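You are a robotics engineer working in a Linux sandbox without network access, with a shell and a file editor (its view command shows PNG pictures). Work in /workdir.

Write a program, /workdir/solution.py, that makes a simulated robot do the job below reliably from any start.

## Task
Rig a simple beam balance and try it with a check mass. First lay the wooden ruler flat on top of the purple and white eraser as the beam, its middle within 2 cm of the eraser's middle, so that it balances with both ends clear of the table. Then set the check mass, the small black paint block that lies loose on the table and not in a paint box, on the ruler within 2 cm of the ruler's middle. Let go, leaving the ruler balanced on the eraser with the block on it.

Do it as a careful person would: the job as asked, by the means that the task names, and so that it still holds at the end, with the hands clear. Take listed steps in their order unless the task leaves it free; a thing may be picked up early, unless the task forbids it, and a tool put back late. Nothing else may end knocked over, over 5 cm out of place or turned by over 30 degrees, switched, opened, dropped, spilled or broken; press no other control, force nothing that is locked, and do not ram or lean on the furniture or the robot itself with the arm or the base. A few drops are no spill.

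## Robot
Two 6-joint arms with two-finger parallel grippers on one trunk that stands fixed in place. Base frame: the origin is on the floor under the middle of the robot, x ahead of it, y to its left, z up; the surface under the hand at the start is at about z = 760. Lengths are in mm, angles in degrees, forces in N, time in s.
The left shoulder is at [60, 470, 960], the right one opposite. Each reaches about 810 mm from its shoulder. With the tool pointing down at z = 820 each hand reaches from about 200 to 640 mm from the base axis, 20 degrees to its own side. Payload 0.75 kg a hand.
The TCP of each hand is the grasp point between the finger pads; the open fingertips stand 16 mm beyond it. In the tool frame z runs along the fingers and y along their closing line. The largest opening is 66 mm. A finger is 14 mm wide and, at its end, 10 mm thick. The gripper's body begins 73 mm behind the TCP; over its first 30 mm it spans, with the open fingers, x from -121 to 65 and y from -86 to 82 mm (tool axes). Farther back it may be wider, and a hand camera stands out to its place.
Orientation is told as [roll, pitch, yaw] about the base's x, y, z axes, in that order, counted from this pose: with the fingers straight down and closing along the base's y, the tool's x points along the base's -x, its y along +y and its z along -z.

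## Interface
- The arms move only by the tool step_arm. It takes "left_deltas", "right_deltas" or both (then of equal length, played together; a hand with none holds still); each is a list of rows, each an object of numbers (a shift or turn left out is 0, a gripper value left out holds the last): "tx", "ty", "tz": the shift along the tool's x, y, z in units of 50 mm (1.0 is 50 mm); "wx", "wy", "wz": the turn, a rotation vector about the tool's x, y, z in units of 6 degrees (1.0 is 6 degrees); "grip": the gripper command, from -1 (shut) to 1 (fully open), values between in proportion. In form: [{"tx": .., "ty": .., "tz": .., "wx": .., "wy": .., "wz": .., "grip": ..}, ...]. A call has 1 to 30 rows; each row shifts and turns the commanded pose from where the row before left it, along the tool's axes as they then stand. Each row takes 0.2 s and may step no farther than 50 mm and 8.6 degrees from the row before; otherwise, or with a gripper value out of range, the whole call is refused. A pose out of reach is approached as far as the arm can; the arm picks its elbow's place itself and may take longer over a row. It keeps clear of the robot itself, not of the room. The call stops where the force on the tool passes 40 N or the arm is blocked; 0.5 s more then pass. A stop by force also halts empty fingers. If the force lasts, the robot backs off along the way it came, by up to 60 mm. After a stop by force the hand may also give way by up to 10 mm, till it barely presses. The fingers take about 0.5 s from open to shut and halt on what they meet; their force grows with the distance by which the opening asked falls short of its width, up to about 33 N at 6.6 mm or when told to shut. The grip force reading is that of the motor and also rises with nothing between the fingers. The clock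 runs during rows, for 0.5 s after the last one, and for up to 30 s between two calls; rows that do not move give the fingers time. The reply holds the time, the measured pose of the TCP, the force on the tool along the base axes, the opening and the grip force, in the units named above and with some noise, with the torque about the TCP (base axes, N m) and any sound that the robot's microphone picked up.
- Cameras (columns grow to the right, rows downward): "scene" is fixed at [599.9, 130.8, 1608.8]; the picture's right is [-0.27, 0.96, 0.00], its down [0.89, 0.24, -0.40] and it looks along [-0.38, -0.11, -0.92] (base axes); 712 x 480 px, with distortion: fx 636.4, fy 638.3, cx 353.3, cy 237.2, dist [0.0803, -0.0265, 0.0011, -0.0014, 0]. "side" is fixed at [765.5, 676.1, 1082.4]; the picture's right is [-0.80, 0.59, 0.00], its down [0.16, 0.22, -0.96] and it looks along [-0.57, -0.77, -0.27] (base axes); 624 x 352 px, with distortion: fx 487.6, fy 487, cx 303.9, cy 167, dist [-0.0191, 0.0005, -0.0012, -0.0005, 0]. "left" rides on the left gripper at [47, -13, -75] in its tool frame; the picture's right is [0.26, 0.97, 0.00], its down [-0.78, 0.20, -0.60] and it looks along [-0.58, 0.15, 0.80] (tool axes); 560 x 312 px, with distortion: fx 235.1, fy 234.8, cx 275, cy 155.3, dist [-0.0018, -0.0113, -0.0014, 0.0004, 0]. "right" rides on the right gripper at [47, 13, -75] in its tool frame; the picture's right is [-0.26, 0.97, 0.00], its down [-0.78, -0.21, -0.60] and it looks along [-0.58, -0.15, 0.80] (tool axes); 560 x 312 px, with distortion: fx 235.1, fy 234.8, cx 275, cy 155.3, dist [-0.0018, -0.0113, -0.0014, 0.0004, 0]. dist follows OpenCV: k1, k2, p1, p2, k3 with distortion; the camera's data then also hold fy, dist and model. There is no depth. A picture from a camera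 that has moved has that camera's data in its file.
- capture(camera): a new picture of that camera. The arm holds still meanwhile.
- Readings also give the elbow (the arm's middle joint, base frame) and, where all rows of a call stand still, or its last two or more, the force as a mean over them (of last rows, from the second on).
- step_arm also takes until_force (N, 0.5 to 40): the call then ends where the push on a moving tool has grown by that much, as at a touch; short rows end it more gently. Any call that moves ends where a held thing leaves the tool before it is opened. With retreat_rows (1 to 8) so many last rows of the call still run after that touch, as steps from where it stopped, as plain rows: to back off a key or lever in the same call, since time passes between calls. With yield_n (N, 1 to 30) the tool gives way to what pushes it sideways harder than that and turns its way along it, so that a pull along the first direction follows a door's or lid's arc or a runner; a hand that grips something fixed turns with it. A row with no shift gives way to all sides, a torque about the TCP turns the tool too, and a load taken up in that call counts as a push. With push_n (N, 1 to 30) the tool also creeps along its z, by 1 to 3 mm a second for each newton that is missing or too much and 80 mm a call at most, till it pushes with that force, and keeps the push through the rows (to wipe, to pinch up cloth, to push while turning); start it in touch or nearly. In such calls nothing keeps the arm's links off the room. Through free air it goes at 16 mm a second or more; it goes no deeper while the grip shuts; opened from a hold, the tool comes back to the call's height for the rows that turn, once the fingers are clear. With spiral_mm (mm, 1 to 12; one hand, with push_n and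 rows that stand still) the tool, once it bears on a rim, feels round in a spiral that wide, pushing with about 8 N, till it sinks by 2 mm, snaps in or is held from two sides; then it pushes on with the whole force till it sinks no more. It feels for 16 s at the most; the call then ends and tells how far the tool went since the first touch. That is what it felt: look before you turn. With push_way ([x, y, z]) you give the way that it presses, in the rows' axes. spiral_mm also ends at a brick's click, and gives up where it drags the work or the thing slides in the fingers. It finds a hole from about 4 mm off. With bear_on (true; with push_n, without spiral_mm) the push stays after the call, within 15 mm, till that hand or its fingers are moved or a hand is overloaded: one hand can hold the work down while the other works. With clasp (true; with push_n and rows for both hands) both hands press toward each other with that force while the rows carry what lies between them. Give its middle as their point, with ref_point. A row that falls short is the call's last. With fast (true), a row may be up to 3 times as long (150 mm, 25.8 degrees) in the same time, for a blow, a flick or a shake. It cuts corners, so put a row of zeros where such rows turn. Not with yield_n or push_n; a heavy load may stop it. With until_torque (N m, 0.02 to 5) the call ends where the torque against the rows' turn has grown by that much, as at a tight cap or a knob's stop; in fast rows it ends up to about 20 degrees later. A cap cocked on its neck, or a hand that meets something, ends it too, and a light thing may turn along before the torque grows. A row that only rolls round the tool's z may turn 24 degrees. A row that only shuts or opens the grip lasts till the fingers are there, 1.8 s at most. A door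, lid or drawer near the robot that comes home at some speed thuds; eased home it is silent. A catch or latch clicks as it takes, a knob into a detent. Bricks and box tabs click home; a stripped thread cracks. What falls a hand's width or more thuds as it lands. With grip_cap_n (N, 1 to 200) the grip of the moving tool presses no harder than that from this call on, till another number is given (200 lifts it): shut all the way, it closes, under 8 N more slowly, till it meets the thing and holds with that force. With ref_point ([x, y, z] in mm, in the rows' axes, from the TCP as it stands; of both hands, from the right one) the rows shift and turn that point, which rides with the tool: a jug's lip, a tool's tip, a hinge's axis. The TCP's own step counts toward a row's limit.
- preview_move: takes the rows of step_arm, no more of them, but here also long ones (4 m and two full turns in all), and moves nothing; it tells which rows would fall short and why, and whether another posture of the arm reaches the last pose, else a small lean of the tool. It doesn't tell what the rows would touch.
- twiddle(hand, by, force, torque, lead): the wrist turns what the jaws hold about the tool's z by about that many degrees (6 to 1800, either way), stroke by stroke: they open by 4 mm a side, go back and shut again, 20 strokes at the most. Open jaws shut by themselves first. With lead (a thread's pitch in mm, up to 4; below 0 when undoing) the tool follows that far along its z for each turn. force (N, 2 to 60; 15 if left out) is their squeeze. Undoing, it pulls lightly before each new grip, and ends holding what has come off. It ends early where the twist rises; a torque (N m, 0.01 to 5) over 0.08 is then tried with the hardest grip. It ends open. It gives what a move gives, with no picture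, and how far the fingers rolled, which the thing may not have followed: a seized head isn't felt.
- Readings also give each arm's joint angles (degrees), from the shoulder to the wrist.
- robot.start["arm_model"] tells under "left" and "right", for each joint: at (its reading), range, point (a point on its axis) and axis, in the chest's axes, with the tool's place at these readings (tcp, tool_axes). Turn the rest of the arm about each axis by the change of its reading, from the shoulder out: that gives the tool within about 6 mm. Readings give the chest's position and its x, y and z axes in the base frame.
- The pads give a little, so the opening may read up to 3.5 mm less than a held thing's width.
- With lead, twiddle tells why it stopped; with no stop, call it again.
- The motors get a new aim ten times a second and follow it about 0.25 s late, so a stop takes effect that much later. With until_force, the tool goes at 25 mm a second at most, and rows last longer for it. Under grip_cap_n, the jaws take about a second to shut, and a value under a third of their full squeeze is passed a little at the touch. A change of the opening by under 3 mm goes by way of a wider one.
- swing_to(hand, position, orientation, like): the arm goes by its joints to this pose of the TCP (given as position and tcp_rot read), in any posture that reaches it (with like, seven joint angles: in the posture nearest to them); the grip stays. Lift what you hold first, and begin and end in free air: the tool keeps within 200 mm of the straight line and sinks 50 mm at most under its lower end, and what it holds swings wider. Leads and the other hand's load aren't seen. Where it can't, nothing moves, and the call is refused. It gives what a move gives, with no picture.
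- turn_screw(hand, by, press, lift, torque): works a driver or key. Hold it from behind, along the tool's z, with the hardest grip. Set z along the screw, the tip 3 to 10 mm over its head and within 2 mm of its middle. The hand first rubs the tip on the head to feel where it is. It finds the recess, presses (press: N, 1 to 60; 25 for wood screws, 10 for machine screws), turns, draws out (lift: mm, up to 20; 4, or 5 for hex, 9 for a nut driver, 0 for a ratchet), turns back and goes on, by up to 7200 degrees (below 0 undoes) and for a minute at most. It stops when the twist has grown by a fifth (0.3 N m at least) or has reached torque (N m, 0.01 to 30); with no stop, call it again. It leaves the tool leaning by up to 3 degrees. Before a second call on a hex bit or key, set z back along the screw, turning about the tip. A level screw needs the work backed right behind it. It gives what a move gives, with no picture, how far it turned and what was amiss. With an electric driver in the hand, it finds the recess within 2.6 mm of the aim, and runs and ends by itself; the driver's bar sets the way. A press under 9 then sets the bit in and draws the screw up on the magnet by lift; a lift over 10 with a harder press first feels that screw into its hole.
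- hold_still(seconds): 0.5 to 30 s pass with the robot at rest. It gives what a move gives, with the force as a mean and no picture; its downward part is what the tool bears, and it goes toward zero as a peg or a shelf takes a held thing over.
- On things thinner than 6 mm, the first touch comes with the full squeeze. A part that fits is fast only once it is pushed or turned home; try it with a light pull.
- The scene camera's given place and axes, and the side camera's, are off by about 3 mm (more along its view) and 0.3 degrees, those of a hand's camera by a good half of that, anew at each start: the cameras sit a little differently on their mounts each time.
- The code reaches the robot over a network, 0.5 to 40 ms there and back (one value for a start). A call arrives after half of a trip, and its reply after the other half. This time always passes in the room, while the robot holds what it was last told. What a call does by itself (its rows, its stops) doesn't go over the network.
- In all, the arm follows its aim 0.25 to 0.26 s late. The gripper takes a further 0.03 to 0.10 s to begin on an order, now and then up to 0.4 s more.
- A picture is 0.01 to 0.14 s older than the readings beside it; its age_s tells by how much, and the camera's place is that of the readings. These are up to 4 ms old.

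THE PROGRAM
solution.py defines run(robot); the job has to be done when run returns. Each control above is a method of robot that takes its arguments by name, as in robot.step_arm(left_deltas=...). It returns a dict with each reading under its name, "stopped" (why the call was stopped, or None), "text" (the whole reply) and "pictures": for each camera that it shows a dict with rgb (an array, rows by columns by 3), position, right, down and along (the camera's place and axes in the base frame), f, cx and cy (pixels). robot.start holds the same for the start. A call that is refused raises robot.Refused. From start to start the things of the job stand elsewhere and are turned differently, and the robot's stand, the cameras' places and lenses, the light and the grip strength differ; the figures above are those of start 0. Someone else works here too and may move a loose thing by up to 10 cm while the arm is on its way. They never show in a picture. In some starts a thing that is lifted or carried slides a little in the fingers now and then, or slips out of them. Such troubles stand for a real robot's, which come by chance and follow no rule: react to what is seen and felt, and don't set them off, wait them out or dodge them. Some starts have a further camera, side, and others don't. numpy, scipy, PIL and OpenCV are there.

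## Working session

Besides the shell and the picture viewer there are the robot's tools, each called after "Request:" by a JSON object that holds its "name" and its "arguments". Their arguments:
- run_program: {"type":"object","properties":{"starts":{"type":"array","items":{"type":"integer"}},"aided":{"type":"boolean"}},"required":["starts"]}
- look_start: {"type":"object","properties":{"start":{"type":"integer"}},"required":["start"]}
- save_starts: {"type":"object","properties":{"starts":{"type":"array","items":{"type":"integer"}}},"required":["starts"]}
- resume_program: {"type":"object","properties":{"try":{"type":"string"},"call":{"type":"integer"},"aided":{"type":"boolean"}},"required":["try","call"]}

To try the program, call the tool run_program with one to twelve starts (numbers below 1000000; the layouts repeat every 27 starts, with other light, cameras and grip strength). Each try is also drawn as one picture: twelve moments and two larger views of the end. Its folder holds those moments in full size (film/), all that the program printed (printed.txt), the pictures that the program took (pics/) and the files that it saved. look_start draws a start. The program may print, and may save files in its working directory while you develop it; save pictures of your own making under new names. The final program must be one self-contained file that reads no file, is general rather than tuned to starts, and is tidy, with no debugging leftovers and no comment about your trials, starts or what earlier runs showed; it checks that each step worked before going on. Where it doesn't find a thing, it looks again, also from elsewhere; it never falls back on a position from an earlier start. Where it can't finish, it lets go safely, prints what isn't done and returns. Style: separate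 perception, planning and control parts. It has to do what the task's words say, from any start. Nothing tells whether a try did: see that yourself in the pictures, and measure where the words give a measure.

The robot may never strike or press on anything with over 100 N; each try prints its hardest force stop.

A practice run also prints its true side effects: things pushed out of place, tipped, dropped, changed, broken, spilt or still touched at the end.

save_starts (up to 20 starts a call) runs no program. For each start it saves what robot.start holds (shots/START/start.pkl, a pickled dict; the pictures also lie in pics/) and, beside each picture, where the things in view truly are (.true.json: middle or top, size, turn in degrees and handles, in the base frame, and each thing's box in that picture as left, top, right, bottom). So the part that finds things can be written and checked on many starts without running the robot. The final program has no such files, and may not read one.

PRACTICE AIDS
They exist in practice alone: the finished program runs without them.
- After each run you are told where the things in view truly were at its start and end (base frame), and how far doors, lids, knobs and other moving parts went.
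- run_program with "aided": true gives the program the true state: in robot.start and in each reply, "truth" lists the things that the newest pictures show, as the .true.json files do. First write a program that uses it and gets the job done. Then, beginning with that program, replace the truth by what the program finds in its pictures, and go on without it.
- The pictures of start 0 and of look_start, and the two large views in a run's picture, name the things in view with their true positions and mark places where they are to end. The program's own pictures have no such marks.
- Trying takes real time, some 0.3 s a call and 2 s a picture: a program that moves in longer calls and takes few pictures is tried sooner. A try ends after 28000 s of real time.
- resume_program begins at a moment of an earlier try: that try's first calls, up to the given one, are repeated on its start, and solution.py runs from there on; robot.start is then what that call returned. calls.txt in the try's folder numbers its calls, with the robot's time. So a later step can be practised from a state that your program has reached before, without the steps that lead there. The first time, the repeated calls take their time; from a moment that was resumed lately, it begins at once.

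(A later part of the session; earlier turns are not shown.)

View /tmp/m5.png

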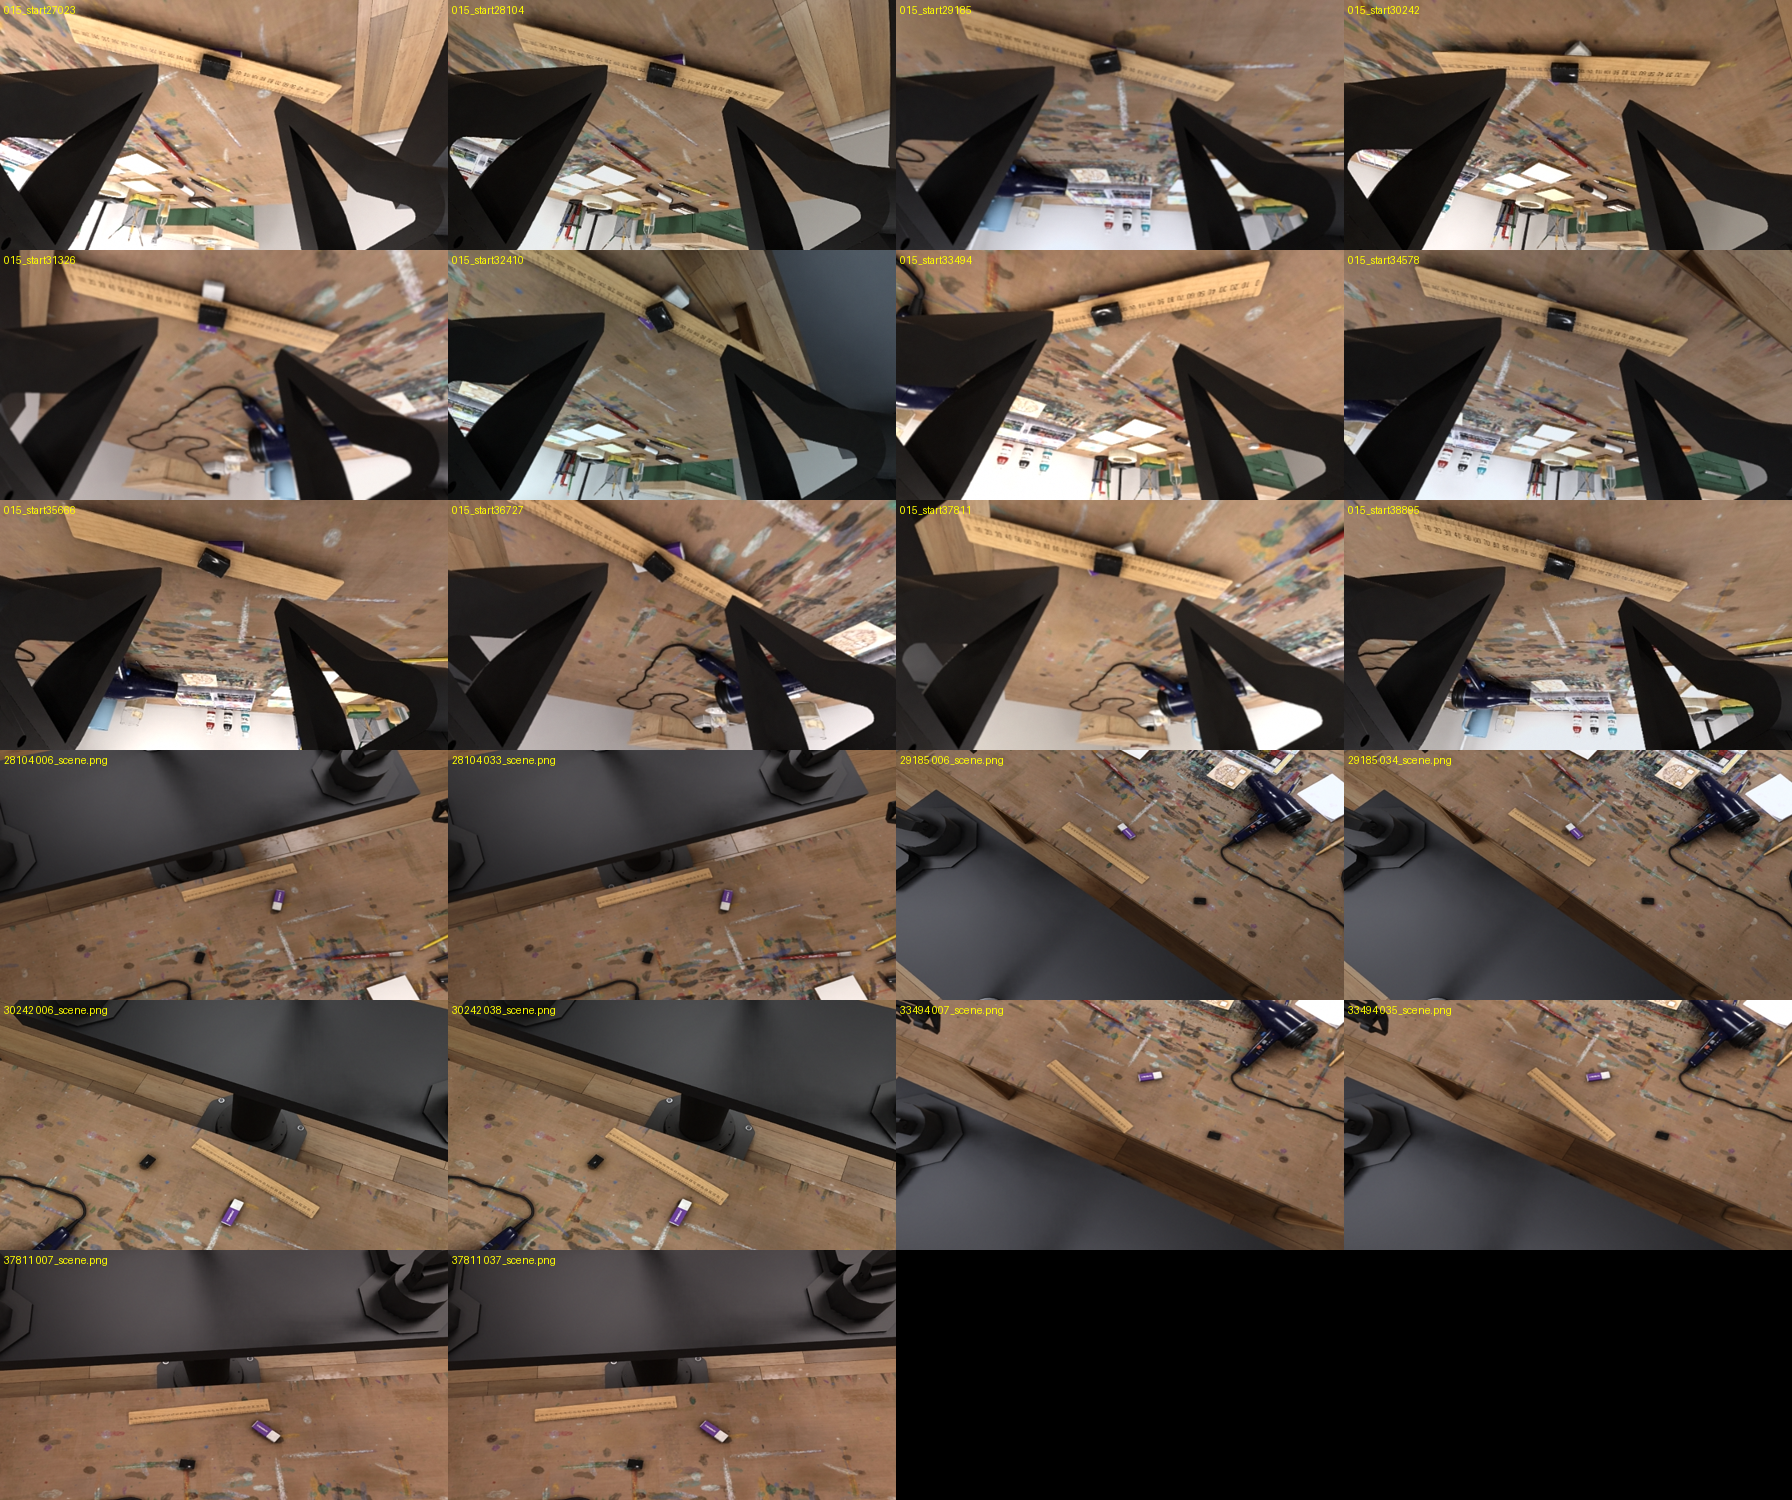

